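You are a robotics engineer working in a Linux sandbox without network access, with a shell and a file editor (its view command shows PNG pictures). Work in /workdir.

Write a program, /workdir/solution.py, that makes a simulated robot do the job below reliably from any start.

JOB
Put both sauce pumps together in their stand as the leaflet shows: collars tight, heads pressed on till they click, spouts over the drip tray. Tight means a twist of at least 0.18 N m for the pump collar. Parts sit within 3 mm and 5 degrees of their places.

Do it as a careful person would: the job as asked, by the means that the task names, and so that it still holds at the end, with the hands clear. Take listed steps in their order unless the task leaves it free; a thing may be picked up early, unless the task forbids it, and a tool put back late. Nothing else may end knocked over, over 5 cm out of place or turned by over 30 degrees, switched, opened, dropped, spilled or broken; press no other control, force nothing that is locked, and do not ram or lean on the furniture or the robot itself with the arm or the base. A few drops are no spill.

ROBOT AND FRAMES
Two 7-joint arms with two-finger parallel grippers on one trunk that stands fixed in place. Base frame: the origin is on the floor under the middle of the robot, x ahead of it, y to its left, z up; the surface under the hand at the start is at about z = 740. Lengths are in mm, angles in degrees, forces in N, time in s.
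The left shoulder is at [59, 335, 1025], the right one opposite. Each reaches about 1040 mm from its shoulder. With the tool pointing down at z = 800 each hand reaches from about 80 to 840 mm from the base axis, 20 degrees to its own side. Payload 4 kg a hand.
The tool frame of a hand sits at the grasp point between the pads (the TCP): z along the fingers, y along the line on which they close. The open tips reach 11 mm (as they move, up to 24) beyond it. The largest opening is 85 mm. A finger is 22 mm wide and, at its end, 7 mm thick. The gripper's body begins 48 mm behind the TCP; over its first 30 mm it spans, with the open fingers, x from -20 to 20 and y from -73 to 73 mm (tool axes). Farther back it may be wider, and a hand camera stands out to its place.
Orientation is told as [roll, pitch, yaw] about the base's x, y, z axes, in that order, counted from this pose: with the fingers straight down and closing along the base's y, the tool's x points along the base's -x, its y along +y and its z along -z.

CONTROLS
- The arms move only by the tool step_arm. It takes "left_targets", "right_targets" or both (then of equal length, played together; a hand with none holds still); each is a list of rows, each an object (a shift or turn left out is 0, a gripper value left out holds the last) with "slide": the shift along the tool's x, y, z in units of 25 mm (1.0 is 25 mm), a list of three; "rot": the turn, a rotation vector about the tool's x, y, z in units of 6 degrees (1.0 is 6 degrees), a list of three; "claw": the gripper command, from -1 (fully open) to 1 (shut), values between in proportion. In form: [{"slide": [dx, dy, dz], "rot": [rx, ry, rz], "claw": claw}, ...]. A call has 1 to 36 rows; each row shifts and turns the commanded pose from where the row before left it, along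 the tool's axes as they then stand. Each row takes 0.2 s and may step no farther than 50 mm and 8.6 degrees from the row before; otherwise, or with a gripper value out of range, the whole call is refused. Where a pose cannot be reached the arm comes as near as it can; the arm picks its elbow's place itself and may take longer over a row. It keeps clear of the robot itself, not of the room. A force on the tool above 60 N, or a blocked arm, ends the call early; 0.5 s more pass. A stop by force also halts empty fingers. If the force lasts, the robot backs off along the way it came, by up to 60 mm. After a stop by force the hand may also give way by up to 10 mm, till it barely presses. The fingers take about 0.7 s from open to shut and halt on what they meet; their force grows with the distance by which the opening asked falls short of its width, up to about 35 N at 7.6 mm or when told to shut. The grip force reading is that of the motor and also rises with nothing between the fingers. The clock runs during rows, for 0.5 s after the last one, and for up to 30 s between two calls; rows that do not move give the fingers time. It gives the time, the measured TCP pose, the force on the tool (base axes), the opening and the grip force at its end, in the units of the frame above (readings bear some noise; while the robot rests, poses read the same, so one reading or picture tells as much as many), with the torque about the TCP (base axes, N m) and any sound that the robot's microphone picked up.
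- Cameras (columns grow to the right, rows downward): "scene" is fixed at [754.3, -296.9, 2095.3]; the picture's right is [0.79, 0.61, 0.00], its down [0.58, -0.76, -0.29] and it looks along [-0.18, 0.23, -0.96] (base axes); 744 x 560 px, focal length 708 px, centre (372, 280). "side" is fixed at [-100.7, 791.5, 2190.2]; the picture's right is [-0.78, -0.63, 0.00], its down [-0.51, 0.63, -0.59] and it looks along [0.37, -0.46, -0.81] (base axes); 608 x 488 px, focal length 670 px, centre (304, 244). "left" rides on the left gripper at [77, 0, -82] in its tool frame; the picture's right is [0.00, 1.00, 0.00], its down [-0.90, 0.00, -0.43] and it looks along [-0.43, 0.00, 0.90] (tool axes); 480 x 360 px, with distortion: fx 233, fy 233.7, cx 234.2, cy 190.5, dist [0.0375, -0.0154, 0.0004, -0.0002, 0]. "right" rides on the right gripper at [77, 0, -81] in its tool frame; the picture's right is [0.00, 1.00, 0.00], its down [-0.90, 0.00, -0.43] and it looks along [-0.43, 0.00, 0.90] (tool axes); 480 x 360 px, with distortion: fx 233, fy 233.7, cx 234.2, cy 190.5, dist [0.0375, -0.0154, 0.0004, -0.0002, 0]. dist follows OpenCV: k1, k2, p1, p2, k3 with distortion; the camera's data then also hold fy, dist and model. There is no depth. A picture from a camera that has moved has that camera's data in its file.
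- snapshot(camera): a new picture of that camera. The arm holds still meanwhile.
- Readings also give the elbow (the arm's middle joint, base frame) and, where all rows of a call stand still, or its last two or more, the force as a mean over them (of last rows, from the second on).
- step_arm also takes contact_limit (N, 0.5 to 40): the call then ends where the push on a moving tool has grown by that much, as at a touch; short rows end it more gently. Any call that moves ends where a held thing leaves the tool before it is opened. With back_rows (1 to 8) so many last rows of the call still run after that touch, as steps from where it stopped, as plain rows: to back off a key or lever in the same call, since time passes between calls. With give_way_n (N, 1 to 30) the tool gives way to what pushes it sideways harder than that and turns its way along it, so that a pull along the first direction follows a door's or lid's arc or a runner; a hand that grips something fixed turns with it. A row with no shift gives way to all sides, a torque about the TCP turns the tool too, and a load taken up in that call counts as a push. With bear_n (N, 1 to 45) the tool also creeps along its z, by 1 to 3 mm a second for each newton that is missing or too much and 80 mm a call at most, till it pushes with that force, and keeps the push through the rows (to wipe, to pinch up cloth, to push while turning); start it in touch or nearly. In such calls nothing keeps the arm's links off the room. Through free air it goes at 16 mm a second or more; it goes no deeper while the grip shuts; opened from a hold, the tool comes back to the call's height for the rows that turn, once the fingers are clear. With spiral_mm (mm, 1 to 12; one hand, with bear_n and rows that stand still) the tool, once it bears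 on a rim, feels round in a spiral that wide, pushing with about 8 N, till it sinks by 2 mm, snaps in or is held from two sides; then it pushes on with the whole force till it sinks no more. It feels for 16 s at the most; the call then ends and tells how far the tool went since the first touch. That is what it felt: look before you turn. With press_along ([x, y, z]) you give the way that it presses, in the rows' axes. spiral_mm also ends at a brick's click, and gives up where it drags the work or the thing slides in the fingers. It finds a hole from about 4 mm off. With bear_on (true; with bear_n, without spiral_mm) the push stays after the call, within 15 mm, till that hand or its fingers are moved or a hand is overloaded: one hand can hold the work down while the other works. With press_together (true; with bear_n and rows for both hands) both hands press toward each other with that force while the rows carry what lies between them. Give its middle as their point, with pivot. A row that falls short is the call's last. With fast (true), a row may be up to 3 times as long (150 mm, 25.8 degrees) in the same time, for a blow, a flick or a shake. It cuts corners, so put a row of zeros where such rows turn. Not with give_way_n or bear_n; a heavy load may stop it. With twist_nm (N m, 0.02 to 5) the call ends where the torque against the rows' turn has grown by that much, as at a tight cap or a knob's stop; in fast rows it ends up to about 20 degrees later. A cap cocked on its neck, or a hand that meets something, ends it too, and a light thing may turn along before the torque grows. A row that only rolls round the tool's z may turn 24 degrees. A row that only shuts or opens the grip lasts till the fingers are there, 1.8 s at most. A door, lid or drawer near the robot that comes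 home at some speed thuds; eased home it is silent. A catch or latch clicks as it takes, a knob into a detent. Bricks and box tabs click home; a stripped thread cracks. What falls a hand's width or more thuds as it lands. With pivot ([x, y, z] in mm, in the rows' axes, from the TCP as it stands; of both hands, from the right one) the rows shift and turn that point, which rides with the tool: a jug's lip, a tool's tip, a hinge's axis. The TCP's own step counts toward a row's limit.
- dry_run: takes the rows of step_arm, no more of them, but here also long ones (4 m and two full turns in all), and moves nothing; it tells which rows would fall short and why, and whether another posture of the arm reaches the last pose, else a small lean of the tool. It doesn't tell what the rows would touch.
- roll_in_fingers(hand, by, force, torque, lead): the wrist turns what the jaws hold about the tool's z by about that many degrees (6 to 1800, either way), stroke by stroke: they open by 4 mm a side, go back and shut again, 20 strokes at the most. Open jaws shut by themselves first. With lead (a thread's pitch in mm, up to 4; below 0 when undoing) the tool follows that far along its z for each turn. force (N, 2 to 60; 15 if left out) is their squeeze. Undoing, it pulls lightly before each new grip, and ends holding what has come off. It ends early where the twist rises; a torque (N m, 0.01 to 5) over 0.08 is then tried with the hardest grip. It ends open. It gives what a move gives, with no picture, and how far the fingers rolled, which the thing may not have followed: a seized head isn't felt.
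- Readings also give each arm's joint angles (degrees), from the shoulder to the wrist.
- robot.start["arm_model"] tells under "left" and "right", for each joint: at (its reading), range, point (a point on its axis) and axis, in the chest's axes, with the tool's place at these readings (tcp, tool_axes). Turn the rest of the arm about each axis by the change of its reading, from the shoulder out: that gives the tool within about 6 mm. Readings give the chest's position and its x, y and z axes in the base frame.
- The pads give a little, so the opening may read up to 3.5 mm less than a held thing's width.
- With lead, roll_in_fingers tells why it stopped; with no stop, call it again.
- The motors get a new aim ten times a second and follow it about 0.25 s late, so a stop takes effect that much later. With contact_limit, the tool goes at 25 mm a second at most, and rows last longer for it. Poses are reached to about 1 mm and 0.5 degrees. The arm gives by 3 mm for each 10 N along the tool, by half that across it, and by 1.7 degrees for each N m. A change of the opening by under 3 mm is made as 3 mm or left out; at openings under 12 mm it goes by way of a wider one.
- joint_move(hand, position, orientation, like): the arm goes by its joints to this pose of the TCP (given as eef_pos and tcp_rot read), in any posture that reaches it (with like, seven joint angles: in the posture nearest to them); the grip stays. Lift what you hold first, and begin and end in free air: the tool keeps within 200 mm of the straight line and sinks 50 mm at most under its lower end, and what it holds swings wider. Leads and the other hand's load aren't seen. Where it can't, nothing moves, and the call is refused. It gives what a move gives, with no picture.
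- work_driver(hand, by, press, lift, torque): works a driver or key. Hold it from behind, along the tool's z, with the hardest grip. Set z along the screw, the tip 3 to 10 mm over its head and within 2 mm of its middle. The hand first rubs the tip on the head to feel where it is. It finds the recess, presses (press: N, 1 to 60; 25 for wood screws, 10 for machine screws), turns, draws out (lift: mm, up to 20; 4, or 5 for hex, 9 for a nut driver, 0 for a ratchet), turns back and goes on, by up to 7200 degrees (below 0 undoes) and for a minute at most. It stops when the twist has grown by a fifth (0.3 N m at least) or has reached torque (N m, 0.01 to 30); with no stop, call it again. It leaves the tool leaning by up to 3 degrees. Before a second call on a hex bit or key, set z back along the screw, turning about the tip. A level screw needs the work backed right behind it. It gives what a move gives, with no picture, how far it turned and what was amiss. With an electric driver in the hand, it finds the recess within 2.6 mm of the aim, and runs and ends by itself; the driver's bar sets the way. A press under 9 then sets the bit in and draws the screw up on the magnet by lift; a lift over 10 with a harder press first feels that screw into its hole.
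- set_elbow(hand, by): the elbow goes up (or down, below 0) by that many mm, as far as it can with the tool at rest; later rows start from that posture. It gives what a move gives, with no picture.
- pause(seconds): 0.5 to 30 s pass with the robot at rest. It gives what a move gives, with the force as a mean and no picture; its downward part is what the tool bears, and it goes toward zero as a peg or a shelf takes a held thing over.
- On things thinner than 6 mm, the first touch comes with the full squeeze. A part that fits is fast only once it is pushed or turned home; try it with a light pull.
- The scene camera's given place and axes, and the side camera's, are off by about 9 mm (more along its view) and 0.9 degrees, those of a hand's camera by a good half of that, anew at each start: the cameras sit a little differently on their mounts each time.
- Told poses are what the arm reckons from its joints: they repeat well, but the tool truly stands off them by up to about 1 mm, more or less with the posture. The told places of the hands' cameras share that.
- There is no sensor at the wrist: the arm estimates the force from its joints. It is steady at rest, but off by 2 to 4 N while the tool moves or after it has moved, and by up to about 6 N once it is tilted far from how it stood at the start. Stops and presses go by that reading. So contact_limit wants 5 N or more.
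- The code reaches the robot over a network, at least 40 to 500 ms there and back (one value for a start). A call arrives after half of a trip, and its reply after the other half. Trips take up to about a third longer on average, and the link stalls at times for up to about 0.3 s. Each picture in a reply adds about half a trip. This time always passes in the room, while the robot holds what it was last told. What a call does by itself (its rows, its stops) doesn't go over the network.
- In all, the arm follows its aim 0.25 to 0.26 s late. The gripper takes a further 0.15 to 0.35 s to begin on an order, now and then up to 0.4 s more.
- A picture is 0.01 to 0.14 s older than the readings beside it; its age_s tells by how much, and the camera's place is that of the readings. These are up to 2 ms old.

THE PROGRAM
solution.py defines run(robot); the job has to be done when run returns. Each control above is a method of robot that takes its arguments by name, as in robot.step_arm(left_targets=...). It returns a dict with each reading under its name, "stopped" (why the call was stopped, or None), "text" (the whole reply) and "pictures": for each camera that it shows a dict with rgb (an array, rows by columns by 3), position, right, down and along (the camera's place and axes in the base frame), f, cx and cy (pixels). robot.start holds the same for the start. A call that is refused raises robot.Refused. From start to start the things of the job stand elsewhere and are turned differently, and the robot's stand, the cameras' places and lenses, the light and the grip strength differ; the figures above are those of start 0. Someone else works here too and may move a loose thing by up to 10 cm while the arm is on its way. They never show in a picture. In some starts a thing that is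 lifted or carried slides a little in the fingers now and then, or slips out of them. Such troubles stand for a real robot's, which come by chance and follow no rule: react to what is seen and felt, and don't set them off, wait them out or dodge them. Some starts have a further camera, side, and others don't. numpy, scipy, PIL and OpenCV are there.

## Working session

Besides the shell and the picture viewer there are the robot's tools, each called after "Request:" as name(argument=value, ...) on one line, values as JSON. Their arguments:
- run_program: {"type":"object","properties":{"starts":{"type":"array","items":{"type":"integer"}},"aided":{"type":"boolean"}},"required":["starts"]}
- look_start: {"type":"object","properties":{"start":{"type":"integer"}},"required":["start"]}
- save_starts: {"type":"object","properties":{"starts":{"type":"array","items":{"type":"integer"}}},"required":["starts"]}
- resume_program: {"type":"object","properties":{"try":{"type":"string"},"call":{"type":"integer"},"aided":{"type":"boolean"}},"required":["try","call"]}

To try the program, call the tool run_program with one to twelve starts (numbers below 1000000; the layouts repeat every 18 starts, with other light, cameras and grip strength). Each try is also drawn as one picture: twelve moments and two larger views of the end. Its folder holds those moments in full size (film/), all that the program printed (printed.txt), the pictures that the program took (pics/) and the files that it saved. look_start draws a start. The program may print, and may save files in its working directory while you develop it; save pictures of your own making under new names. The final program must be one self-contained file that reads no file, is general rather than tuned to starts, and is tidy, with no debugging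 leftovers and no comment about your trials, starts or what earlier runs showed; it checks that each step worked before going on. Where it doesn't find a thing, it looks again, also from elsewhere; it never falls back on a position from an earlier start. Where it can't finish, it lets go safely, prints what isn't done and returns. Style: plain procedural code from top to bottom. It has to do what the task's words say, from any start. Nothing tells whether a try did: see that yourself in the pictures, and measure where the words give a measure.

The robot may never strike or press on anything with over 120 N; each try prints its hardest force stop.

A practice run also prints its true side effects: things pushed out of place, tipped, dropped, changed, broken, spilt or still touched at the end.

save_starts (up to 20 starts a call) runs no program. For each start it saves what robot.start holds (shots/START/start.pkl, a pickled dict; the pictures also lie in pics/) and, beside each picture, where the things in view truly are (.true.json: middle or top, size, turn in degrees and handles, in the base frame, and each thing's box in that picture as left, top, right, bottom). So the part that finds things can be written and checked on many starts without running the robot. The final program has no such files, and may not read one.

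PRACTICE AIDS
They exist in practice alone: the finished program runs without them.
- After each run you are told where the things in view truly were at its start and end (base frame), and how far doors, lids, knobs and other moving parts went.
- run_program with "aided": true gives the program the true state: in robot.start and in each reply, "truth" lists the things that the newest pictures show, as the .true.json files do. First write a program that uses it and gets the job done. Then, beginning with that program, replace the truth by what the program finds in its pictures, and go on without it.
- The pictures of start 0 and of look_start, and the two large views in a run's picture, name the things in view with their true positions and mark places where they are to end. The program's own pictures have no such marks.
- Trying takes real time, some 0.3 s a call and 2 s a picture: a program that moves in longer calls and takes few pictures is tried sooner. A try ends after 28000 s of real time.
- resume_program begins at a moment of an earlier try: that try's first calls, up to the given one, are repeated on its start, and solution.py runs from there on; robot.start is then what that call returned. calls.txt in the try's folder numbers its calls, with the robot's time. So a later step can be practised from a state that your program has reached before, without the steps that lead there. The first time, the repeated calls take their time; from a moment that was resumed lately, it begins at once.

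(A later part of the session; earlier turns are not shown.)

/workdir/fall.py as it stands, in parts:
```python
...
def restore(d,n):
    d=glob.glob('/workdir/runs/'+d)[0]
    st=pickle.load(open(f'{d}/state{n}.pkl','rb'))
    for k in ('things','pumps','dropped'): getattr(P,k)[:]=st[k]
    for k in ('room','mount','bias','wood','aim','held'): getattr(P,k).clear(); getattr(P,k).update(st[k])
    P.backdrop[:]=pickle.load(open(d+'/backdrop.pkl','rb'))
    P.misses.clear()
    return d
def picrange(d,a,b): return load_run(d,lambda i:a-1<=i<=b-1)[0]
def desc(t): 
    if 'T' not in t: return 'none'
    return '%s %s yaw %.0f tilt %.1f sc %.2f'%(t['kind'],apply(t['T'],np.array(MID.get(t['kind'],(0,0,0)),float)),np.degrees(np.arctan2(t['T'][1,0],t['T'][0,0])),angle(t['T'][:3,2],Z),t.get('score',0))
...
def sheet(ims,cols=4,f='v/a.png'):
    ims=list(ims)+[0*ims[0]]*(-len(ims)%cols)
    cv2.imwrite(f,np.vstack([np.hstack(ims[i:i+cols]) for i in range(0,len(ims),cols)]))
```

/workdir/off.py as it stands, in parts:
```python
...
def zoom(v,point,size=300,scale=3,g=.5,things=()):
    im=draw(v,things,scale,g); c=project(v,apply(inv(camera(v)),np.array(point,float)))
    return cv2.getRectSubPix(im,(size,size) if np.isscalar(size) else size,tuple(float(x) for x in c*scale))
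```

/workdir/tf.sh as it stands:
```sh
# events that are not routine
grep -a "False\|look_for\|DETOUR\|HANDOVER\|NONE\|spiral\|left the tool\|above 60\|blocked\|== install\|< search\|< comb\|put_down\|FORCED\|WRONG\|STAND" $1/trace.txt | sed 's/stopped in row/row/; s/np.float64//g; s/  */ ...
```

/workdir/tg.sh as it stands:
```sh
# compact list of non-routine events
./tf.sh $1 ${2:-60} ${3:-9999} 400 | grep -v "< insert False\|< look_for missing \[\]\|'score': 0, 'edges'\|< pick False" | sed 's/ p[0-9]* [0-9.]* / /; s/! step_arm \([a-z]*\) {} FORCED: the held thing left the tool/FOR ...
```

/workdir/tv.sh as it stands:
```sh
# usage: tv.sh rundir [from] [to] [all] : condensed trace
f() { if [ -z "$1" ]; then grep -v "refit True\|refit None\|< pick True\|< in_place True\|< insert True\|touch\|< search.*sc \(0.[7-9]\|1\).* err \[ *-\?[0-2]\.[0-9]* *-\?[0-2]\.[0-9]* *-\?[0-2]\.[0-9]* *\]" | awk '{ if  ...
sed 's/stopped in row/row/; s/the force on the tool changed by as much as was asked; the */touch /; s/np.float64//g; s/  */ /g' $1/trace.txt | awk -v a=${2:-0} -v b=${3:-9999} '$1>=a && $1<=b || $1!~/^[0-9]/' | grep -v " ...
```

Request:
run_program(starts=[240,241,242,243,244,245,246,247,248], aided=true)

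```text
start 240: the program ran to its end; ended at 1292 s after 616 calls; force stops 0; side effects: none; picture: runs/030_start240/film.png
truly, at the start (base frame, mm): pump stand middle [511.0, -12.0, 762.0], turned -95.0 degrees; strawberry jar middle [540.0, 271.0, 789.0], turned -167.0 degrees; jar lid middle [556.0, 160.0, 762.0], turned -150.0 degrees; pump barrel middle [297.0, 215.0, 796.0], turned -27.0 degrees; valve ball middle [443.0, 352.0, 747.0], turned 96.0 degrees; pump plunger middle [347.0, 315.0, 801.0], turned 98.0 degrees; chocolate jar middle [556.0, -289.0, 789.0], turned -93.0 degrees; jar lid middle [468.0, -397.0, 752.0], turned -76.0 degrees; pump barrel middle [486.0, -322.0, 796.0], turned -177.0 degrees; valve ball middle [511.0, -215.0, 757.0], turned 8.0 degrees; pump plunger middle [489.0, -262.0, 801.0], turned 15.0 degrees; drip tray middle [313.0, -217.0, 759.0], turned 71.0 degrees; pump collar middle [348.0, 129.0, 760.0], turned 100.0 degrees; pump head middle [401.0, 273.0, 763.0], turned -14.0 degrees; pump collar middle [407.0, -257.0, 763.0], turned -162.0 degrees; pump head middle [604.0, -413.0, 753.0], turned 21.0 degrees
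truly, at the end (base frame, mm): pump stand middle [511.0, -12.0, 762.0], turned -95.0 degrees; strawberry jar middle [552.0, 33.0, 787.0], turned 85.0 degrees; jar lid middle [552.0, 32.0, 832.0], turned 85.0 degrees; pump barrel middle [545.0, -63.0, 806.0], turned 27.0 degrees; valve ball middle [443.0, 352.0, 747.0], turned 96.0 degrees; pump plunger middle [347.0, 315.0, 801.0], turned 98.0 degrees; chocolate jar middle [544.0, -63.0, 787.0], turned -95.0 degrees; jar lid middle [545.0, -62.0, 832.0], turned -95.0 degrees; pump barrel middle [553.0, 33.0, 806.0], turned -137.0 degrees; valve ball middle [553.0, 33.0, 770.0], turned 24.0 degrees; pump plunger middle [489.0, -262.0, 801.0], turned 15.0 degrees; drip tray middle [313.0, -217.0, 759.0], turned 71.0 degrees; pump collar middle [345.0, 123.0, 759.0], turned 99.0 degrees; pump head middle [401.0, 273.0, 763.0], turned -14.0 degrees; pump collar middle [407.0, -257.0, 763.0], turned -162.0 degrees; pump head middle [604.0, -413.0, 753.0], turned 21.0 degrees
Stopped: the ball would not go into its place. Not in place: ball of the chocolate pump, plunger of the strawberry pump, plunger of the chocolate pump, collar of the strawberry pump, collar of the chocolate pump, head of the strawberry pump, head of the chocolate pump, drip tray.
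 str:132 cho:29 lid:102 lid:28 bar:27 bar:280 bal:26 | real 839 cpu 161 calls 614

start 241: the program ran to its end; ended at 1574 s after 788 calls; force stops 0; side effects: none; picture: runs/030_start241/film.png
truly, at the start (base frame, mm): pump stand middle [462.0, -23.0, 762.0], turned -93.0 degrees; strawberry jar middle [574.0, 311.0, 789.0], turned -96.0 degrees; jar lid middle [569.0, 146.0, 762.0], turned 70.0 degrees; pump barrel middle [470.0, 276.0, 796.0], turned 163.0 degrees; valve ball middle [433.0, 387.0, 747.0], turned -127.0 degrees; pump plunger middle [288.0, 284.0, 801.0], turned 144.0 degrees; chocolate jar middle [555.0, -300.0, 789.0], turned -90.0 degrees; jar lid middle [568.0, -206.0, 762.0], turned 116.0 degrees; pump barrel middle [458.0, -283.0, 796.0], turned 160.0 degrees; valve ball middle [588.0, -361.0, 747.0], turned 73.0 degrees; pump plunger middle [428.0, -364.0, 791.0], turned -172.0 degrees; drip tray middle [286.0, -277.0, 759.0], turned -111.0 degrees; pump collar middle [413.0, 134.0, 760.0], turned 21.0 degrees; pump head middle [356.0, 271.0, 763.0], turned -1.0 degrees; pump collar middle [380.0, -180.0, 763.0], turned -90.0 degrees; pump head middle [380.0, -276.0, 763.0], turned 0.0 degrees
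truly, at the end (base frame, mm): pump stand middle [462.0, -23.0, 762.0], turned -93.0 degrees; strawberry jar middle [502.0, 23.0, 787.0], turned -93.0 degrees; jar lid middle [497.0, -71.0, 832.0], turned 87.0 degrees; pump barrel middle [497.0, -70.0, 806.0], turned 14.0 degrees; valve ball middle [502.0, 24.0, 770.0], turned -180.0 degrees; pump plunger middle [498.0, -71.0, 842.0], turned 14.0 degrees; chocolate jar middle [497.0, -72.0, 787.0], turned -93.0 degrees; jar lid middle [502.0, 23.0, 832.0], turned -93.0 degrees; pump barrel middle [502.0, 24.0, 806.0], turned -155.0 degrees; pump plunger middle [502.0, 24.0, 842.0], turned -128.0 degrees; drip tray middle [291.0, -280.0, 759.0], turned -111.0 degrees; pump collar middle [497.0, -71.0, 846.0], turned -50.0 degrees; pump head middle [466.0, 26.0, 895.0], turned -93.0 degrees; pump collar middle [502.0, 23.0, 846.0], turned -123.0 degrees; pump head middle [462.0, -69.0, 895.0], turned -92.0 degrees; pump parts board middle [423.0, 249.0, 759.0], turned -91.0 degrees
 498 p151  910.8 FAKE stand move plunger stand [494.9  34.9 762.5] yaw -88 tilt 0.0 sc 0.00 | err [32.9 57.9  0.5] tyaw -93.0 ttilt 0
 507 p154  931.7   STAND MOVED stand [462.2 -23.6 762.5] yaw -93 tilt 0.0 sc 0.00 | err [ 0.2 -0.6  0.5] tyaw -93.0 ttilt 0
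 733 p214 1463.6   WRONG WAY UP, now tray [ 290.3 -279.9  762.2] yaw 69 tilt 9.5 sc 0.92 | err [-0.7  0.1  3.2] tyaw -111.0 ttilt 0
 758 p224 1514.3   WRONG WAY UP, now tray [ 290.3 -280.   762.2] yaw -111 tilt 9.6 sc 0.92 | err [-0.7  0.   3.2] tyaw -111.0 ttilt 0
 783 p234 1565.2   WRONG WAY UP, now tray [ 290.4 -280.1  762.7] yaw -111 tilt 9.2 sc 0.91 | err [-0.6 -0.1  3.7] tyaw -111.0 ttilt 0
Stopped: there is no way to bring the tray to its place. Not in place: drip tray.
 str:124 cho:27 lid:193 lid:28 bar:99 bar:193 bal:33 bal:75 plu:44 plu:30 col:178 col:123 hea:55 hea:68 | real 1122 cpu 163 calls 785

start 242: the program ran to its end; ended at 1294 s after 668 calls; force stops 0; side effects: none; picture: runs/030_start242/film.png
truly, at the start (base frame, mm): pump stand middle [472.0, -53.0, 762.0], turned -143.0 degrees; strawberry jar middle [555.0, 250.0, 789.0], turned -90.0 degrees; jar lid middle [555.0, 145.0, 762.0], turned -90.0 degrees; pump barrel middle [311.0, 178.0, 796.0], turned -7.0 degrees; valve ball middle [451.0, 338.0, 747.0], turned -82.0 degrees; pump plunger middle [481.0, 240.0, 801.0], turned -156.0 degrees; chocolate jar middle [592.0, -343.0, 789.0], turned 37.0 degrees; jar lid middle [555.0, -245.0, 762.0], turned -90.0 degrees; pump barrel middle [461.0, -416.0, 786.0], turned -24.0 degrees; valve ball middle [401.0, -291.0, 757.0], turned 179.0 degrees; pump plunger middle [421.0, -361.0, 801.0], turned 72.0 degrees; drip tray middle [301.0, -348.0, 759.0], turned 26.0 degrees; pump collar middle [417.0, 113.0, 763.0], turned 141.0 degrees; pump head middle [394.0, 227.0, 763.0], turned -61.0 degrees; pump collar middle [380.0, -230.0, 763.0], turned -90.0 degrees; pump head middle [577.0, -441.0, 753.0], turned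 118.0 degrees
truly, at the end (base frame, mm): pump stand middle [472.0, -53.0, 762.0], turned -143.0 degrees; strawberry jar middle [533.0, -55.0, 787.0], turned -144.0 degrees; jar lid middle [455.0, -112.0, 832.0], turned 36.0 degrees; pump barrel middle [533.0, -54.0, 806.0], turned -15.0 degrees; valve ball middle [533.0, -54.0, 770.0], turned 81.0 degrees; pump plunger middle [534.0, -54.0, 842.0], turned 171.0 degrees; chocolate jar middle [456.0, -112.0, 787.0], turned 36.0 degrees; jar lid middle [533.0, -55.0, 832.0], turned -145.0 degrees; pump barrel middle [455.0, -113.0, 806.0], turned 28.0 degrees; valve ball middle [455.0, -113.0, 770.0], turned -161.0 degrees; pump plunger middle [456.0, -112.0, 842.0], turned 108.0 degrees; drip tray middle [440.0, -10.0, 757.0], turned 37.0 degrees; pump collar middle [533.0, -55.0, 846.0], turned 105.0 degrees; pump head middle [434.0, -83.0, 895.0], turned -144.0 degrees; pump collar middle [455.0, -112.0, 846.0], turned -98.0 degrees; pump head middle [512.0, -25.0, 895.0], turned -144.0 degrees
 425 p120  850.0 FAKE stand move head stand [503.4 -16.9 762.5] yaw -139 tilt 0.0 sc 0.00 | err [31.4 36.1  0.5] tyaw -143.0 ttilt 0
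 474 p135  960.4   STAND MOVED stand [472.  -53.1 762.5] yaw -143 tilt 0.0 sc 0.00 | err [-0.  -0.1  0.5] tyaw -143.0 ttilt 0
 629 p175 1237.1   WRONG WAY UP, now tray [353.6   9.3 749.5] yaw 42 tilt 0.0 sc 0.77 | err [-0.4  0.3  0.5] tyaw 42.0 ttilt 0
Both pumps are put together.
 str:49 cho:29 lid:28 lid:104 bar:26 bar:28 bal:81 bal:27 plu:26 plu:27 col:107 col:167 hea:154 hea:99 tra:180 | real 908 cpu 124 calls 664

start 243: the program ran to its end; ended at 645 s after 323 calls; force stops 0; side effects: none; picture: runs/030_start243/film.png
truly, at the start (base frame, mm): pump stand middle [545.0, -57.0, 762.0], turned -91.0 degrees; strawberry jar middle [683.0, 178.0, 784.0], turned 175.0 degrees; jar lid middle [594.0, 336.0, 754.0], turned -114.0 degrees; pump barrel middle [347.0, 230.0, 796.0], turned -150.0 degrees; valve ball middle [513.0, 91.0, 757.0], turned -69.0 degrees; pump plunger middle [586.0, 259.0, 801.0], turned 21.0 degrees; chocolate jar middle [576.0, -342.0, 789.0], turned 24.0 degrees; jar lid middle [598.0, -232.0, 762.0], turned -46.0 degrees; pump barrel middle [643.0, -430.0, 786.0], turned -109.0 degrees; valve ball middle [510.0, -207.0, 757.0], turned 71.0 degrees; pump plunger middle [450.0, -414.0, 791.0], turned -58.0 degrees; drip tray middle [332.0, -207.0, 759.0], turned -62.0 degrees; pump collar middle [507.0, 318.0, 759.0], turned -176.0 degrees; pump head middle [436.0, 291.0, 760.0], turned -169.0 degrees; pump collar middle [430.0, -230.0, 763.0], turned -90.0 degrees; pump head middle [430.0, -326.0, 763.0], turned 0.0 degrees
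truly, at the end (base frame, mm): pump stand middle [545.0, -57.0, 762.0], turned -91.0 degrees; strawberry jar middle [583.0, -10.0, 787.0], turned -91.0 degrees; jar lid middle [583.0, -11.0, 832.0], turned 89.0 degrees; pump barrel middle [584.0, -11.0, 806.0], turned -164.0 degrees; valve ball middle [513.0, 117.0, 757.0], turned 77.0 degrees; pump plunger middle [586.0, 259.0, 801.0], turned 21.0 degrees; chocolate jar middle [582.0, -106.0, 787.0], turned 89.0 degrees; jar lid middle [582.0, -106.0, 832.0], turned 89.0 degrees; pump barrel middle [520.0, -172.0, 753.0], turned 95.0 degrees; valve ball middle [510.0, -207.0, 757.0], turned 71.0 degrees; pump plunger middle [450.0, -414.0, 791.0], turned -58.0 degrees; drip tray middle [332.0, -207.0, 759.0], turned -62.0 degrees; pump collar middle [507.0, 318.0, 759.0], turned -176.0 degrees; pump head middle [436.0, 291.0, 760.0], turned -169.0 degrees; pump collar middle [430.0, -230.0, 763.0], turned -90.0 degrees; pump head middle [430.0, -326.0, 763.0], turned 0.0 degrees
 168 p54   340.8 FAKE stand move lid stand [539.7 -10.2 762.5] yaw -87 tilt 0.0 sc 0.00 | err [-5.3 46.8  0.5] tyaw -91.0 ttilt 0
 179 p57   366.5   STAND MOVED stand [545.5 -56.8 762.5] yaw -91 tilt 0.0 sc 0.00 | err [0.5 0.2 0.5] tyaw -91.0 ttilt 0
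Stopped: there is no way to bring the barrel to its place. Not in place: barrel of the chocolate pump, ball of the strawberry pump, ball of the chocolate pump, plunger of the strawberry pump, plunger of the chocolate pump, collar of the strawberry pump, collar of the chocolate pump, head of the strawberry pump, head of the chocolate pump, drip tray.
 str:164 cho:35 lid:53 lid:31 bar:106 | real 464 cpu 94 calls 323

start 244: the program ran to its end; ended at 708 s after 354 calls; force stops 0; side effects: none; picture: runs/030_start244/film.png
truly, at the start (base frame, mm): pump stand middle [493.0, -4.0, 762.0], turned 180.0 degrees; strawberry jar middle [636.0, 297.0, 785.0], turned -176.0 degrees; jar lid middle [522.0, 148.0, 762.0], turned 141.0 degrees; pump barrel middle [544.0, 305.0, 796.0], turned 16.0 degrees; valve ball middle [394.0, 166.0, 757.0], turned 21.0 degrees; pump plunger middle [283.0, 232.0, 801.0], turned 123.0 degrees; chocolate jar middle [605.0, -319.0, 789.0], turned -58.0 degrees; jar lid middle [532.0, -215.0, 762.0], turned -99.0 degrees; pump barrel middle [613.0, -199.0, 796.0], turned 36.0 degrees; valve ball middle [456.0, -202.0, 757.0], turned -166.0 degrees; pump plunger middle [531.0, -393.0, 791.0], turned 107.0 degrees; drip tray middle [266.0, -313.0, 756.0], turned 108.0 degrees; pump collar middle [342.0, 168.0, 763.0], turned 169.0 degrees; pump head middle [309.0, 298.0, 760.0], turned -106.0 degrees; pump collar middle [510.0, -300.0, 763.0], turned -150.0 degrees; pump head middle [408.0, -307.0, 760.0], turned 5.0 degrees
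truly, at the end (base frame, mm): pump stand middle [493.0, -4.0, 762.0], turned 180.0 degrees; strawberry jar middle [542.0, -41.0, 787.0], turned 180.0 degrees; jar lid middle [542.0, -41.0, 832.0], turned -180.0 degrees; pump barrel middle [446.0, -39.0, 806.0], turned -28.0 degrees; valve ball middle [446.0, -39.0, 770.0], turned -14.0 degrees; pump plunger middle [542.0, -41.0, 842.0], turned 108.0 degrees; chocolate jar middle [445.0, -40.0, 787.0], turned 0.0 degrees; jar lid middle [446.0, -39.0, 832.0], turned 180.0 degrees; pump barrel middle [542.0, -41.0, 806.0], turned 50.0 degrees; valve ball middle [542.0, -41.0, 770.0], turned -50.0 degrees; pump plunger middle [446.0, -39.0, 842.0], turned -90.0 degrees; drip tray middle [266.0, -313.0, 756.0], turned 108.0 degrees; pump collar middle [342.0, 168.0, 763.0], turned 169.0 degrees; pump head middle [309.0, 298.0, 760.0], turned -106.0 degrees; pump collar middle [510.0, -300.0, 763.0], turned -150.0 degrees; pump head middle [408.0, -307.0, 760.0], turned 5.0 degrees
 110 p35   245.3 FAKE stand move lid stand [525.   46.8 762.5] yaw -176 tilt 0.0 sc 0.00 | err [32.  50.8  0.5] tyaw 180.0 ttilt 0
 119 p38   267.9   STAND MOVED stand [492.9  -3.7 762.5] yaw 180 tilt 0.0 sc 0.00 | err [-0.1  0.3  0.5] tyaw 180.0 ttilt 0
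Stopped: the right arm was stopped on its way. Not in place: collar of the strawberry pump, collar of the chocolate pump, head of the strawberry pump, head of the chocolate pump, drip tray.
 str:50 cho:33 lid:53 lid:33 bar:29 bar:34 bal:101 bal:31 plu:122 plu:41 | real 471 cpu 64 calls 354

start 245: the program ran to its end; ended at 1127 s after 516 calls; force stops 0; side effects: none; picture: runs/030_start245/film.png
truly, at the start (base frame, mm): pump stand middle [412.0, 2.0, 762.0], turned -33.0 degrees; strawberry jar middle [545.0, 267.0, 789.0], turned 85.0 degrees; jar lid middle [586.0, 186.0, 762.0], turned 86.0 degrees; pump barrel middle [301.0, 218.0, 796.0], turned 142.0 degrees; valve ball middle [354.0, 195.0, 757.0], turned -138.0 degrees; pump plunger middle [381.0, 303.0, 801.0], turned -89.0 degrees; chocolate jar middle [555.0, -300.0, 789.0], turned -90.0 degrees; jar lid middle [530.0, -201.0, 762.0], turned 20.0 degrees; pump barrel middle [455.0, -310.0, 796.0], turned -90.0 degrees; valve ball middle [475.0, -271.0, 757.0], turned -107.0 degrees; pump plunger middle [456.0, -385.0, 791.0], turned 102.0 degrees; drip tray middle [284.0, -307.0, 759.0], turned -118.0 degrees; pump collar middle [457.0, 401.0, 753.0], turned -170.0 degrees; pump head middle [282.0, 296.0, 760.0], turned -90.0 degrees; pump collar middle [395.0, -212.0, 763.0], turned 127.0 degrees; pump head middle [601.0, -412.0, 753.0], turned -38.0 degrees
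truly, at the end (base frame, mm): pump stand middle [412.0, 2.0, 762.0], turned -33.0 degrees; strawberry jar middle [392.0, 59.0, 787.0], turned -34.0 degrees; jar lid middle [392.0, 59.0, 832.0], turned 145.0 degrees; pump barrel middle [392.0, 60.0, 806.0], turned 137.0 degrees; valve ball middle [392.0, 60.0, 770.0], turned -143.0 degrees; pump plunger middle [392.0, 60.0, 842.0], turned -124.0 degrees; chocolate jar middle [473.0, 8.0, 787.0], turned -33.0 degrees; jar lid middle [474.0, 8.0, 832.0], turned -34.0 degrees; pump barrel middle [473.0, 8.0, 806.0], turned -48.0 degrees; pump plunger middle [473.0, 7.0, 842.0], turned 142.0 degrees; drip tray middle [383.0, -43.0, 757.0], turned -33.0 degrees; pump collar middle [474.0, 8.0, 846.0], turned 132.0 degrees; pump head middle [373.0, 30.0, 895.0], turned -33.0 degrees; pump collar middle [392.0, 59.0, 846.0], turned 157.0 degrees; pump head middle [454.0, -23.0, 895.0], turned -32.0 degrees; pump parts board middle [440.0, -245.0, 759.0], turned -90.0 degrees
 152 p48   327.1 FAKE stand move lid stand [393.9 -17.2 762.5] yaw -29 tilt 0.0 sc 0.00 | err [-18.1 -19.2   0.5] tyaw -33.0 ttilt 0
 161 p51   350.1   STAND MOVED stand [411.9   1.5 762.5] yaw -33 tilt 0.0 sc 0.00 | err [-0.1 -0.5  0.5] tyaw -33.0 ttilt 0
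Both pumps are put together.
 str:53 cho:35 lid:130 lid:34 bar:33 bar:32 bal:41 bal:32 plu:32 plu:31 col:107 col:116 hea:52 hea:202 tra:31 | real 775 cpu 80 calls 516

start 246: the program ran to its end; ended at 1343 s after 546 calls; force stops 0; side effects: none; picture: runs/030_start246/film.png
truly, at the start (base frame, mm): pump stand middle [359.0, 1.0, 762.0], turned -121.0 degrees; strawberry jar middle [524.0, 286.0, 789.0], turned 175.0 degrees; jar lid middle [558.0, 369.0, 758.0], turned 90.0 degrees; pump barrel middle [368.0, 215.0, 796.0], turned -179.0 degrees; valve ball middle [559.0, 81.0, 747.0], turned 15.0 degrees; pump plunger middle [443.0, 218.0, 801.0], turned 42.0 degrees; chocolate jar middle [541.0, -321.0, 789.0], turned -64.0 degrees; jar lid middle [568.0, -187.0, 762.0], turned 56.0 degrees; pump barrel middle [416.0, -390.0, 786.0], turned 87.0 degrees; valve ball middle [424.0, -340.0, 757.0], turned -148.0 degrees; pump plunger middle [465.0, -216.0, 801.0], turned 5.0 degrees; drip tray middle [310.0, -245.0, 759.0], turned -90.0 degrees; pump collar middle [512.0, 200.0, 763.0], turned 159.0 degrees; pump head middle [309.0, 286.0, 763.0], turned 15.0 degrees; pump collar middle [380.0, -180.0, 763.0], turned -90.0 degrees; pump head middle [380.0, -276.0, 763.0], turned 0.0 degrees
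truly, at the end (base frame, mm): pump stand middle [359.0, 1.0, 762.0], turned -121.0 degrees; strawberry jar middle [417.0, 24.0, 787.0], turned -121.0 degrees; jar lid middle [365.0, -58.0, 832.0], turned -121.0 degrees; pump barrel middle [418.0, 24.0, 806.0], turned 150.0 degrees; valve ball middle [418.0, 24.0, 770.0], turned 91.0 degrees; pump plunger middle [443.0, 218.0, 801.0], turned 42.0 degrees; chocolate jar middle [366.0, -58.0, 787.0], turned -121.0 degrees; jar lid middle [417.0, 24.0, 832.0], turned 59.0 degrees; pump barrel middle [365.0, -58.0, 806.0], turned -80.0 degrees; valve ball middle [365.0, -58.0, 770.0], turned -10.0 degrees; pump plunger middle [386.0, -14.0, 799.0], turned 26.0 degrees; drip tray middle [310.0, -245.0, 759.0], turned -90.0 degrees; pump collar middle [512.0, 200.0, 763.0], turned 159.0 degrees; pump head middle [309.0, 286.0, 763.0], turned 15.0 degrees; pump collar middle [376.0, -182.0, 763.0], turned -90.0 degrees; pump head middle [380.0, -276.0, 763.0], turned 0.0 degrees
 113 p39   289.6 FAKE stand move chocolate jar stand [388.8  10.  762.5] yaw -117 tilt 0.0 sc 0.00 | err [29.8  9.   0.5] tyaw -121.0 ttilt 0
 163 p54   419.9   STAND MOVED stand [359.8   1.8 762.5] yaw -121 tilt 0.0 sc 0.00 | err [0.8 0.8 0.5] tyaw -121.0 ttilt 0
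Stopped: a plunger is nowhere to be seen. Not in place: plunger of the strawberry pump, plunger of the chocolate pump, collar of the strawberry pump, collar of the chocolate pump, head of the strawberry pump, head of the chocolate pump, drip tray.
 str:112 cho:165 lid:35 lid:46 bar:140 bar:67 bal:37 bal:33 | real 784 cpu 141 calls 544

start 247: the program ran to its end; ended at 593 s after 298 calls; force stops 0; side effects: none; picture: runs/030_start247/film.png
truly, at the start (base frame, mm): pump stand middle [511.0, -38.0, 762.0], turned -180.0 degrees; strawberry jar middle [436.0, 213.0, 789.0], turned 86.0 degrees; jar lid middle [503.0, 333.0, 758.0], turned 150.0 degrees; pump barrel middle [348.0, 238.0, 796.0], turned -91.0 degrees; valve ball middle [635.0, 86.0, 747.0], turned 62.0 degrees; pump plunger middle [544.0, 222.0, 801.0], turned -94.0 degrees; chocolate jar middle [651.0, -414.0, 785.0], turned -99.0 degrees; jar lid middle [594.0, -235.0, 762.0], turned -90.0 degrees; pump barrel middle [520.0, -328.0, 796.0], turned -128.0 degrees; valve ball middle [665.0, -326.0, 747.0], turned -82.0 degrees; pump plunger middle [484.0, -252.0, 801.0], turned 96.0 degrees; drip tray middle [377.0, -348.0, 759.0], turned 33.0 degrees; pump collar middle [438.0, 78.0, 760.0], turned 175.0 degrees; pump head middle [320.0, 160.0, 760.0], turned -51.0 degrees; pump collar middle [419.0, -220.0, 763.0], turned -90.0 degrees; pump head middle [536.0, -430.0, 753.0], turned 93.0 degrees
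truly, at the end (base frame, mm): pump stand middle [511.0, -38.0, 762.0], turned -180.0 degrees; strawberry jar middle [559.0, -76.0, 787.0], turned 0.0 degrees; jar lid middle [560.0, -76.0, 832.0], turned -180.0 degrees; pump barrel middle [560.0, -76.0, 806.0], turned -115.0 degrees; valve ball middle [635.0, 86.0, 747.0], turned 62.0 degrees; pump plunger middle [544.0, 222.0, 801.0], turned -94.0 degrees; chocolate jar middle [464.0, -75.0, 787.0], turned -180.0 degrees; jar lid middle [464.0, -75.0, 832.0], turned 180.0 degrees; pump barrel middle [510.0, -95.0, 761.0], turned 177.0 degrees; valve ball middle [665.0, -326.0, 747.0], turned -82.0 degrees; pump plunger middle [484.0, -252.0, 801.0], turned 96.0 degrees; drip tray middle [377.0, -348.0, 759.0], turned 33.0 degrees; pump collar middle [438.0, 78.0, 760.0], turned 175.0 degrees; pump head middle [320.0, 160.0, 760.0], turned -51.0 degrees; pump collar middle [419.0, -220.0, 763.0], turned -90.0 degrees; pump head middle [536.0, -430.0, 753.0], turned 93.0 degrees
Stopped: there is no way to bring the barrel to its place. Not in place: barrel of the chocolate pump, ball of the strawberry pump, ball of the chocolate pump, plunger of the strawberry pump, plunger of the chocolate pump, collar of the strawberry pump, collar of the chocolate pump, head of the strawberry pump, head of the chocolate pump, drip tray.
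 str:80 cho:31 lid:27 lid:30 bar:108 | real 448 cpu 96 calls 299

start 248: the program ran to its end; ended at 1402 s after 663 calls; force stops 0; side effects: none; picture: runs/030_start248/film.png
truly, at the start (base frame, mm): pump stand middle [622.0, -3.0, 762.0], turned 105.0 degrees; strawberry jar middle [687.0, 322.0, 789.0], turned -149.0 degrees; jar lid middle [516.0, 166.0, 762.0], turned 5.0 degrees; pump barrel middle [555.0, 310.0, 796.0], turned -90.0 degrees; valve ball middle [579.0, 382.0, 747.0], turned 21.0 degrees; pump plunger middle [533.0, 253.0, 801.0], turned -166.0 degrees; chocolate jar middle [685.0, -382.0, 779.0], turned -92.0 degrees; jar lid middle [630.0, -282.0, 762.0], turned -170.0 degrees; pump barrel middle [752.0, -310.0, 753.0], turned 94.0 degrees; valve ball middle [519.0, -334.0, 757.0], turned 100.0 degrees; pump plunger middle [538.0, -234.0, 801.0], turned -125.0 degrees; drip tray middle [385.0, -198.0, 759.0], turned -100.0 degrees; pump collar middle [430.0, 347.0, 763.0], turned -9.0 degrees; pump head middle [394.0, 236.0, 763.0], turned 145.0 degrees; pump collar middle [480.0, -180.0, 763.0], turned -90.0 degrees; pump head middle [533.0, -393.0, 753.0], turned 99.0 degrees
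truly, at the end (base frame, mm): pump stand middle [622.0, -3.0, 762.0], turned 105.0 degrees; strawberry jar middle [599.0, -59.0, 787.0], turned -76.0 degrees; jar lid middle [573.0, 34.0, 832.0], turned -77.0 degrees; pump barrel middle [598.0, -59.0, 806.0], turned -75.0 degrees; valve ball middle [573.0, 34.0, 770.0], turned -13.0 degrees; pump plunger middle [573.0, 33.0, 842.0], turned 123.0 degrees; chocolate jar middle [574.0, 34.0, 787.0], turned -76.0 degrees; jar lid middle [598.0, -59.0, 832.0], turned -76.0 degrees; pump barrel middle [573.0, 34.0, 806.0], turned -177.0 degrees; valve ball middle [598.0, -59.0, 770.0], turned 81.0 degrees; pump plunger middle [598.0, -58.0, 842.0], turned -104.0 degrees; drip tray middle [673.0, 12.0, 757.0], turned -75.0 degrees; pump collar middle [573.0, 34.0, 846.0], turned -50.0 degrees; pump head middle [633.0, -48.0, 896.0], turned 106.0 degrees; pump collar middle [598.0, -59.0, 846.0], turned -87.0 degrees; pump head middle [607.0, 42.0, 895.0], turned 105.0 degrees
 634 p168 1341.7 FAKE stand move tray stand [652.4  42.7 762.5] yaw 109 tilt 0.0 sc 0.00 | err [30.4 45.7  0.5] tyaw 105.0 ttilt 0
 643 p171 1369.1   STAND MOVED stand [621.3  -2.8 762.4] yaw 105 tilt 0.0 sc 0.00 | err [-0.7  0.2  0.4] tyaw 105.0 ttilt 0
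Both pumps are put together.
 str:53 cho:32 lid:26 lid:31 bar:28 bar:119 bal:32 bal:31 plu:32 plu:115 col:118 col:105 hea:144 hea:322 tra:54 | real 971 cpu 120 calls 661
```

```bash
cd /workdir && rm force.json; grep -n "== install ball" runs/030_start240/trace.txt; ./tv.sh runs/030_start240 330 420 all | cut -c1-210 | head -70
```

```text
291: 352 p108  730.4 == install ball
311: 371 p113  757.1 == install ball
 334 p103 697.0 < comb barrel [645.8 -94.6 786.6] yaw -0 tilt 0.0 sc 0.75 | err [-0.2 0.4 0.6] tyaw 12.0 ttilt 0 edges 530 at [645.7 -94.1 793.8] cpu 4
 334 p103 697.0 < look_for missing [] cpu 9
 335 p103 697.0 < make_plan right price 2.6 tilt 0 w 30 at [645.8 -94.6 793.9] 
 338 p104 709.7 < refit True barrel [645.7 -94.9 786.5] yaw -165 tilt 0.0 sc 0.73 | err [-0.3 0.1 0.5] tyaw 12.0 ttilt 0 
 340 p105 711.1 < refit True barrel [645.4 -94.6 786.5] yaw -165 tilt 0.0 sc 0.69 | err [-0.6 0.4 0.5] tyaw 12.0 ttilt 0 
 340 p105 711.1 < refit True barrel [645.6 -94.7 786.5] yaw -165 tilt 0.0 sc 0.69 | err [-0.4 0.3 0.5] tyaw 12.0 ttilt 0 
 343 p105 717.5 < pick True w 42.3 28.8 
 345 p106 720.2 in hand moved(tool) [-0.2 -0.2 -0.3] [ 0.3 -0.2 0. ] w 28.8 barrel [507.7 -79.6 919.6] yaw -155 tilt 0.1 sc 0.60 | err [-1.3 -0.6 -0.4] tyaw 22.0 ttilt 0
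 345 p106 720.2 < refit True stand [510. -11.8 762.5] yaw -95 tilt 0.0 sc 0.88 | err [-1. 0.2 0.5] tyaw -95.0 ttilt 0 
 345 p106 720.2 < refit True lid [544.2 -62.3 832.2] yaw -95 tilt 0.0 sc 0.79 | err [-0.8 -0.3 0.2] tyaw -95.0 ttilt 0 
 348 p107 723.0 in hand moved(tool) [ 0.4 0. -0.2] [0.1 0.3 0. ] w 28.8 barrel [544.3 -62.6 898. ] yaw -155 tilt 0.3 sc 0.61 | err [-0.7 -0.6 0. ] tyaw 22.0 ttilt 0
 349 p107 727.7 < insert True w 42.3 28.8 
 352 p108 730.4 < refit True barrel [544.6 -63.2 805.7] yaw -95 tilt 0.0 sc 0.68 | err [-0.4 -0.2 -0.3] tyaw 27.0 ttilt 0 
 352 p108 730.4 < in_place True w 42.3 42.8 
 352 p108 730.4 == install ball
 353 p108 730.4 < make_plan right price 7.3 tilt 0 w 14 at [ 510.9 -214.8 757. ] cpu 3
 356 p109 737.9 < refit True ball [ 510.7 -214.8 757. ] yaw -165 tilt 0.0 sc 1.03 | err [-0.3 0.2 -0. ] tyaw 8.0 ttilt 0 
 356 p109 737.9 < refit True collar [ 406.9 -257.1 763.3] yaw 0 tilt 0.0 sc 0.94 | err [-0.1 -0.1 0.3] tyaw -162.0 ttilt 0 
 356 p109 737.9 < refit True plunger [ 489.1 -261.5 801. ] yaw -0 tilt 0.0 sc 0.65 | err [0.1 0.5 0. ] tyaw 15.0 ttilt 0 
 358 p110 739.5 < refit True ball [ 510.7 -215. 757. ] yaw -165 tilt 0.0 sc 1.03 | err [-0.3 0. -0. ] tyaw 8.0 ttilt 0 
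 358 p110 739.5 < refit True collar [ 406.2 -257.4 763.3] yaw 0 tilt 0.0 sc 0.87 | err [-0.8 -0.4 0.3] tyaw -162.0 ttilt 0 
 358 p110 739.5 < refit None plunger [ 488.9 -261.8 801. ] yaw -0 tilt 0.0 sc 0.74 | err [-0.1 0.2 -0. ] tyaw 15.0 ttilt 0 
 358 p110 739.5 < refit True ball [ 510.7 -214.9 757. ] yaw -165 tilt 0.0 sc 1.05 | err [-0.3 0.1 -0. ] tyaw 8.0 ttilt 0 
 361 p110 745.1 < pick True w 42.3 14.0 
 363 p111 748.2 in hand moved(tool) [-1.7 0.1 2.3] [-0. -0.1 -0.1] w 14.0 ball [519.2 5.4 875.9] yaw -140 tilt 0.3 sc 0.79 | err [-1.8 -1.6 -2.1] tyaw 33.0 ttilt 1
 363 p111 748.2 < refit True stand [510.2 -12.2 762.5] yaw -95 tilt 0.0 sc 0.92 | err [-0.8 -0.2 0.5] tyaw -95.0 ttilt 0 
 363 p111 748.2 < refit True barrel [551.8 32.5 805.7] yaw -95 tilt 0.0 sc 0.52 | err [-1.2 -0.5 -0.3] tyaw -137.0 ttilt 0 
 366 p112 750.9 in hand moved(tool) [ 0.1 -0.1 0.2] [0. 0. 0.] w 14.0 ball [551.5 32.2 863.8] yaw -140 tilt 0.1 sc 0.77 | err [-1.5 -1.8 -2.2] tyaw 33.0 ttilt 0
 367 p112 752.5 < insert True w 42.3 14.0 
 368 p112 752.5 ! step_arm right {} None ['heard: thud'] [553.3, 33.7, 882.7] F [0.8, -0.6, 1.2] w 27.1
 371 p113 757.1 < ball_inside True w 42.3 27.1 
 371 p113 757.1 == install ball
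 373 p113 762.4 < make_plan left price 13.5 tilt 0 w 14 at [442.9 351.2 747. ] 
 376 p114 767.8 < refit True ball [442.8 351. 747. ] yaw -119 tilt 29.9 sc 0.89 | err [-0.2 -1. -0. ] tyaw 96.0 ttilt 0 
 376 p114 767.8 < refit True head [401.8 274. 763.3] yaw -15 tilt 0.0 sc 0.86 | err [0.8 1. 0.3] tyaw -14.0 ttilt 0 
 376 p114 767.8 < refit True plunger [347.4 314.6 801. ] yaw -0 tilt 0.0 sc 0.68 | err [ 0.4 -0.4 -0. ] tyaw 98.0 ttilt 0 
 378 p115 769.6 < refit True ball [442.3 350.9 747. ] yaw -119 tilt 29.9 sc 0.79 | err [-0.7 -1.1 -0. ] tyaw 96.0 ttilt 0 
 378 p115 769.6 < refit True head [401.7 274.2 763.3] yaw -15 tilt 0.0 sc 0.69 | err [0.7 1.2 0.3] tyaw -14.0 ttilt 0 
 378 p115 769.6 < refit None plunger [347.1 314.6 801. ] yaw -0 tilt 0.0 sc 0.81 | err [ 0.1 -0.4 -0. ] tyaw 98.0 ttilt 0 
 378 p115 769.6 < refit True ball [442.6 351. 747. ] yaw -119 tilt 29.9 sc 0.84 | err [-0.4 -1. -0. ] tyaw 96.0 ttilt 0 
 379 p115 769.6 ! step_arm left {'contact_limit': 7} row 3 (left hand): touch c [] [447.1, 358.7, 773.7] F [1.9, 0.4, 1.0] w 27.6
 381 p115 774.8 < pick False w 27.6 27.1 
 381 p115 774.8 > look_for missing ['ball']
 397 p122 803.3 < refit None tray [ 312.7 -216.8 759.6] yaw 71 tilt 0.0 sc 0.83 | err [-0.3 0.2 0.6] tyaw 71.0 ttilt 0 
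 397 p122 803.3 < refit None head [ 603.9 -412.6 753.2] yaw 21 tilt 0.0 sc 1.01 | err [-0.1 0.4 0.2] tyaw 21.0 ttilt 0 
 397 p122 803.3 < refit True head [401.1 272.6 763.2] yaw -14 tilt 0.0 sc 0.96 | err [ 0.1 -0.4 0.2] tyaw -14.0 ttilt 0 
 397 p122 803.3 < refit True collar [345.5 123.2 758.9] yaw 0 tilt 17.7 sc 1.02 | err [ 0.5 0.2 -0.1] tyaw 99.0 ttilt 17 
 397 p122 803.3 < refit True collar [ 407.5 -257.5 763.3] yaw 0 tilt 0.0 sc 0.99 | err [ 0.5 -0.5 0.3] tyaw -162.0 ttilt 0 
 397 p122 803.3 < refit True plunger [347.3 314.7 801. ] yaw -0 tilt 0.0 sc 0.82 | err [ 0.3 -0.3 -0. ] tyaw 98.0 ttilt 0 
 397 p122 803.3 < refit True plunger [ 489.5 -262.3 801. ] yaw -0 tilt 0.0 sc 0.66 | err [ 0.5 -0.3 0. ] tyaw 15.0 ttilt 0 
 397 p122 803.3 < search ball [442.8 351.3 747. ] yaw 0 tilt 0.1 sc 1.00 | err [-0.2 -0.7 -0. ] tyaw 96.0 ttilt 0 
 397 p122 803.3 < look_for missing [] cpu 2
 398 p122 803.3 < make_plan left price 13.6 tilt 0 w 14 at [442.8 351.3 747. ] 
 401 p123 813.9 < refit True ball [443.4 350.9 747. ] yaw -90 tilt 30.0 sc 0.88 | err [ 0.4 -1.1 -0. ] tyaw 96.0 ttilt 0 
 401 p123 813.9 < refit True head [401.9 273.8 763.3] yaw -14 tilt 0.0 sc 0.81 | err [0.9 0.8 0.3] tyaw -14.0 ttilt 0 
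 401 p123 813.9 < refit True plunger [347.9 314.9 801. ] yaw -0 tilt 0.0 sc 0.73 | err [ 0.9 -0.1 -0. ] tyaw 98.0 ttilt 0 
 403 p124 815.9 < refit True ball [443.3 350.5 747. ] yaw -90 tilt 30.0 sc 0.75 | err [ 0.3 -1.5 -0. ] tyaw 96.0 ttilt 0 
 403 p124 815.9 < refit None head [401.1 272.6 763.2] yaw -14 tilt 0.0 sc 0.96 | err [ 0.1 -0.4 0.2] tyaw -14.0 ttilt 0 
 403 p124 815.9 < refit False plunger [347.3 314.7 801. ] yaw -0 tilt 0.0 sc 0.32 | err [ 0.3 -0.3 -0. ] tyaw 98.0 ttilt 0 
 403 p124 815.9 < pick False w 27.1 27.1 
 403 p124 815.9 > look_for missing ['plunger']
 419 p131 845.7 < refit None tray [ 312.7 -216.8 759.6] yaw 71 tilt 0.0 sc 0.83 | err [-0.3 0.2 0.6] tyaw 71.0 ttilt 0 
 419 p131 845.7 < refit None head [ 603.9 -412.6 753.2] yaw 21 tilt 0.0 sc 1.01 | err [-0.1 0.4 0.2] tyaw 21.0 ttilt 0 
 419 p131 845.7 < refit True head [401.2 272.4 763.2] yaw -14 tilt 0.0 sc 0.97 | err [ 0.2 -0.6 0.2] tyaw -14.0 ttilt 0 
 419 p131 845.7 < refit True collar [345.4 123.1 759.1] yaw 0 tilt 17.8 sc 1.03 | err [0.4 0.1 0.1] tyaw 99.0 ttilt 17 
 419 p131 845.7 < refit True collar [ 407.6 -257.6 763.3] yaw 0 tilt 0.0 sc 0.94 | err [ 0.6 -0.6 0.3] tyaw -162.0 ttilt 0 
 419 p131 845.7 < refit True plunger [ 489.8 -262.3 801. ] yaw -0 tilt 0.0 sc 0.61 | err [ 0.8 -0.3 0. ] tyaw 15.0 ttilt 0 
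 419 p131 845.7 < refit True ball [442.9 351.1 747. ] yaw -90 tilt 30.0 sc 1.02 | err [-0.1 -0.9 -0. ] tyaw 96.0 ttilt 0 
 419 p131 845.7 < search plunger [347.4 314.4 801. ] yaw 0 tilt 0.0 sc 0.83 | err [ 0.4 -0.6 -0. ] tyaw 98.0 ttilt 0 
```

```bash
cd /workdir && ./tv.sh runs/030_start244 335 360 all | cut -c1-260 | tail -30; ./tg.sh runs/030_start243 255 | cut -c1-180; ./tg.sh runs/030_start241 700 | cut -c1-180;  ./tg.sh runs/030_start242 420 480 | cut -c1-180; ./tg.sh runs/030_start246 100 170 | cut -c1-180
```

```text
 337 p102 674.9 < refit True plunger [444.9 -38.8 841.2] yaw 180 tilt 0.0 sc 0.76 | err [-1.1 0.2 -0.8] tyaw -90.0 ttilt 0 
 337 p102 674.9 < in_place True w 23.5 24.4 
 337 p102 674.9 == install collar
 341 p102 682.5 ! step_arm right {} row 10 (right hand): the arm was blocked (forearm on something outside); the co [] [347.7, -172.5, 1023.9] F [-2.4, -0.2, 1.5] w 24.4
 344 p102 690.0 ! step_arm right {} row 5 (right hand): the arm was blocked (upper arm on something outside); the c [] [357.1, -166.0, 1053.9] F [-2.1, 1.3, 0.6] w 24.4
 347 p102 694.6 ! step_arm right {} row 7 (right hand): the arm was blocked (upper arm on something outside); the c [] [358.3, -182.7, 1067.8] F [-2.3, 0.5, 1.1] w 24.4
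 349 p102 698.7 ! step_arm right {} row 5 (right hand): the arm was blocked (upper arm on something outside); the c [] [352.8, -208.8, 1056.9] F [-2.4, 1.3, 2.8] w 24.4
 268 == install barrel
 268 make_plan NONE
 284 search barrel [ 520 -173 753] yaw -91 tilt 87 sc 0.77 | err [ 0 -1 0] tyaw 95 ttilt 87 
 294 comb barrel [ 519 -172 753] yaw -93 tilt 85 sc 0.82 | err [-0 -0 0] tyaw 95 ttilt 87 edges 552 at [ 513 -173 753]
 294 make_plan NONE
 311 search barrel [ 519 -173 755] yaw -95 tilt 84 sc 0.56 | err [-0 -1 2] tyaw 95 ttilt 87 
 321 comb barrel [ 519 -173. 753] yaw -93 tilt 85 sc 0.83 | err [-0 -1. 0] tyaw 95 ttilt 87 edges 566 at [ 512 -173 755]
 321 make_plan NONE
 706 ! step_arm right {} row 5 (right hand): the held thing left the tool; the commanded pose is now the [] [296, -272, 952]
 708 put_down None
 725 search tray [ 290. -280 759] yaw 69 tilt 0 sc 0.84 | err [-1. -0 0] tyaw -111 ttilt 0 
 733 comb tray [ 290 -279 760] yaw 69 tilt 170 sc 0.92 | err [-0 0 1] tyaw -111 ttilt 0 edges 688 at [ 290. -280 758]
 733 WRONG WAY UP, now tray [ 290 -279 762] yaw 69 tilt 9 sc 0.92 | err [-0 0 3] tyaw -111 ttilt 0
 733 make_plan NONE 
 750 search tray [ 290 -280 759] yaw 69 tilt 0 sc 0.85 | err [-0 -0 0] tyaw -111 ttilt 0 
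 758 comb tray [ 290 -280 760] yaw -111 tilt 170 sc 0.92 | err [-0 -0 1] tyaw -111 ttilt 0 edges 693 at [ 290 -280 758]
 758 WRONG WAY UP, now tray [ 290 -280. 762] yaw -111 tilt 9 sc 0.92 | err [-0 0. 3] tyaw -111 ttilt 0
 758 make_plan NONE 
 775 search tray [ 289 -280 759] yaw 69 tilt 0 sc 0.85 | err [-1 -0 0] tyaw -111 ttilt 0 
 783 comb tray [ 290 -280 760] yaw -111 tilt 170 sc 0.91 | err [-0 -0 1] tyaw -111 ttilt 0 edges 686 at [ 289 -280 758]
 783 WRONG WAY UP, now tray [ 290 -280 762] yaw -111 tilt 9 sc 0.91 | err [-0 -0 3] tyaw -111 ttilt 0
 783 make_plan NONE 
 426 FORCED left [] [484, 128, 947]
 428 put_down None
 443 search head [503 214 761] yaw 166 tilt 77 sc 0.88 | err [-0 -0 0] tyaw 165 ttilt 77
 451 comb head [503 214 761] yaw 164 tilt 77 sc 0.89 | err [-0 -0 0] tyaw 165 ttilt 77 edges 687 at [507 197 763]
 465 refit False stand [503 -16 762] yaw -139 tilt 0 sc 0.06 | err [31 36 0] tyaw -143 ttilt 0 
 474 STAND MOVED stand [472. -53 762] yaw -143 tilt 0 sc 0.00 | err [-0. -0 0] tyaw -143 ttilt 0
 103 == install chocolate jar
 114 FORCED right [] [417, -121, 949]
 116 put_down None
 134 search chocolate jar [ 467 -106 783] yaw 98 tilt 11 sc 0.80 | err [-0 -0 -0] tyaw -82 ttilt 12
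 144 comb chocolate jar [ 467 -106 783] yaw 98 tilt 11 sc 0.79 | err [-0 -0 -0] tyaw -82 ttilt 12 edges 1081 at [ 467 -107 77
 156 refit False stand [388 10. 762] yaw -117 tilt 0 sc 0.18 | err [29 9. 0] tyaw -121 ttilt 0 
 163 STAND MOVED stand [359 1 762] yaw -121 tilt 0 sc 0.00 | err [0 0 0] tyaw -121 ttilt 0
```

```bash
cd /workdir && grep -A400 "^ 371 .*== install ball" runs/030_start240/trace.txt | grep "make_plan\|touch\|pick F\|refit False\|step_arm" | cut -c1-250 | sed 's/the force on the tool changed by as much as was asked//' | head -50; cat > f23.py <<'EOF'
from f9 import *
d='030_start240'
full=restore(d,371); V=picrange(full,114,115)+picrange(full,123,124)
for t in things: print(desc(t))
ims=[zoom(v,(443,352,747),(480,400),3,things=[t for t in things if t['kind'] in ('left mat','ball')]) for v in V]
sheet(ims,4)
EOF
rm -f v/a.png; python3 f23.py
```

```text
 373 p113  762.4 < make_plan left price 13.5 tilt 0 w 14  at [442.9 351.2 747. ] 
 379 p115  769.6   ! step_arm left {'contact_limit': 7} stopped in row 3 (left hand): ; the c [] [447.1, 358.7, 773.7] F [1.9, 0.4, 1.0] w 27.6
 381 p115  774.8 < pick False w 27.6 27.1 
 398 p122  803.3 < make_plan left price 13.6 tilt 0 w 14  at [442.8 351.3 747. ] 
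 403 p124  815.9   < refit False plunger [347.3 314.7 801. ] yaw -0 tilt 0.0 sc 0.32 | err [ 0.3 -0.3 -0. ] tyaw 98.0 ttilt 0 
 403 p124  815.9 < pick False w 27.1 27.1 
 427 p134  863.6 < make_plan left price 13.6 tilt 0 w 14  at [442.9 351.1 747. ] 
 434 p136  886.7   < refit False plunger [347.3 314.6 801. ] yaw 0 tilt 0.0 sc 0.28 | err [ 0.3 -0.4 -0. ] tyaw 98.0 ttilt 0 
 434 p136  886.7 < pick False w 26.9 27.1 
 458 p146  933.8 < make_plan left price 13.7 tilt 0 w 14  at [443.1 351.3 747. ] 
 465 p148  956.9   < refit False plunger [347.5 314.6 801. ] yaw -0 tilt 0.0 sc 0.31 | err [ 0.5 -0.4 -0. ] tyaw 98.0 ttilt 0 
 465 p148  956.9 < pick False w 26.9 27.1 
 489 p158 1003.4 < make_plan left price 13.6 tilt 0 w 14  at [443.  351.1 747. ] 
 496 p160 1026.1   < refit False plunger [347.4 314.6 801. ] yaw 0 tilt 0.0 sc 0.32 | err [ 0.4 -0.4 -0. ] tyaw 98.0 ttilt 0 
 496 p160 1026.1 < pick False w 26.9 27.1 
 520 p170 1072.8 < make_plan left price 13.6 tilt 0 w 14  at [443.  351.3 747. ] 
 527 p172 1094.8   < refit False plunger [347.4 314.6 801. ] yaw -0 tilt 0.0 sc 0.32 | err [ 0.4 -0.4  0. ] tyaw 98.0 ttilt 0 
 527 p172 1094.8 < pick False w 27.1 27.1 
 551 p182 1141.9 < make_plan left price 13.7 tilt 0 w 14  at [442.7 351.3 747. ] 
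 558 p184 1164.0   < refit False plunger [347.3 314.6 801. ] yaw -0 tilt 0.0 sc 0.31 | err [ 0.3 -0.4 -0. ] tyaw 98.0 ttilt 0 
 558 p184 1164.0 < pick False w 27.6 27.1 
 582 p194 1211.3 < make_plan left price 13.7 tilt 0 w 14  at [443.  351.1 747. ] 
 589 p196 1234.3   < refit False plunger [347.4 314.7 801. ] yaw -0 tilt 0.0 sc 0.33 | err [ 0.4 -0.3 -0. ] tyaw 98.0 ttilt 0 
 589 p196 1234.3 < pick False w 27.1 27.1 
stand [510.12 -11.99 762.49] yaw -95 tilt 0.0 sc 0.00
left mat [436.58 239.6  739.72] yaw -4 tilt 0.1 sc 0.78
right mat [ 439.95 -244.74  739.43] yaw 0 tilt 0.1 sc 0.73
chocolate jar [543.31 -63.04 787.24] yaw -95 tilt 0.0 sc 0.60
tray [ 312.72 -216.83  759.62] yaw 71 tilt 0.0 sc 0.83
lid [544.13 -62.48 832.22] yaw -95 tilt 0.0 sc 0.85
head [ 603.85 -412.63  753.22] yaw 21 tilt 0.0 sc 1.01
head [401.17 272.69 763.21] yaw -14 tilt 0.0 sc 0.94
collar [344.84 121.77 758.83] yaw -0 tilt 16.1 sc 0.92
collar [ 406.83 -256.89  763.31] yaw 0 tilt 0.0 sc 1.00
barrel [551.66  32.27 805.66] yaw -95 tilt 0.0 sc 0.69
plunger [347.12 314.64 800.97] yaw -0 tilt 0.0 sc 0.81
plunger [ 488.88 -261.79  800.99] yaw -0 tilt 0.0 sc 0.74
ball [551.66  32.27 769.16] yaw -95 tilt 0.0 sc 0.77
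ball [442.87 351.22 747.  ] yaw 1 tilt 0.1 sc 0.99
strawberry jar [551.34  32.75 787.21] yaw -95 tilt 0.0 sc 0.81
lid [551.87  32.17 832.15] yaw -95 tilt 0.0 sc 0.76
barrel [544.55 -63.24 805.73] yaw -95 tilt 0.0 sc 0.68
```

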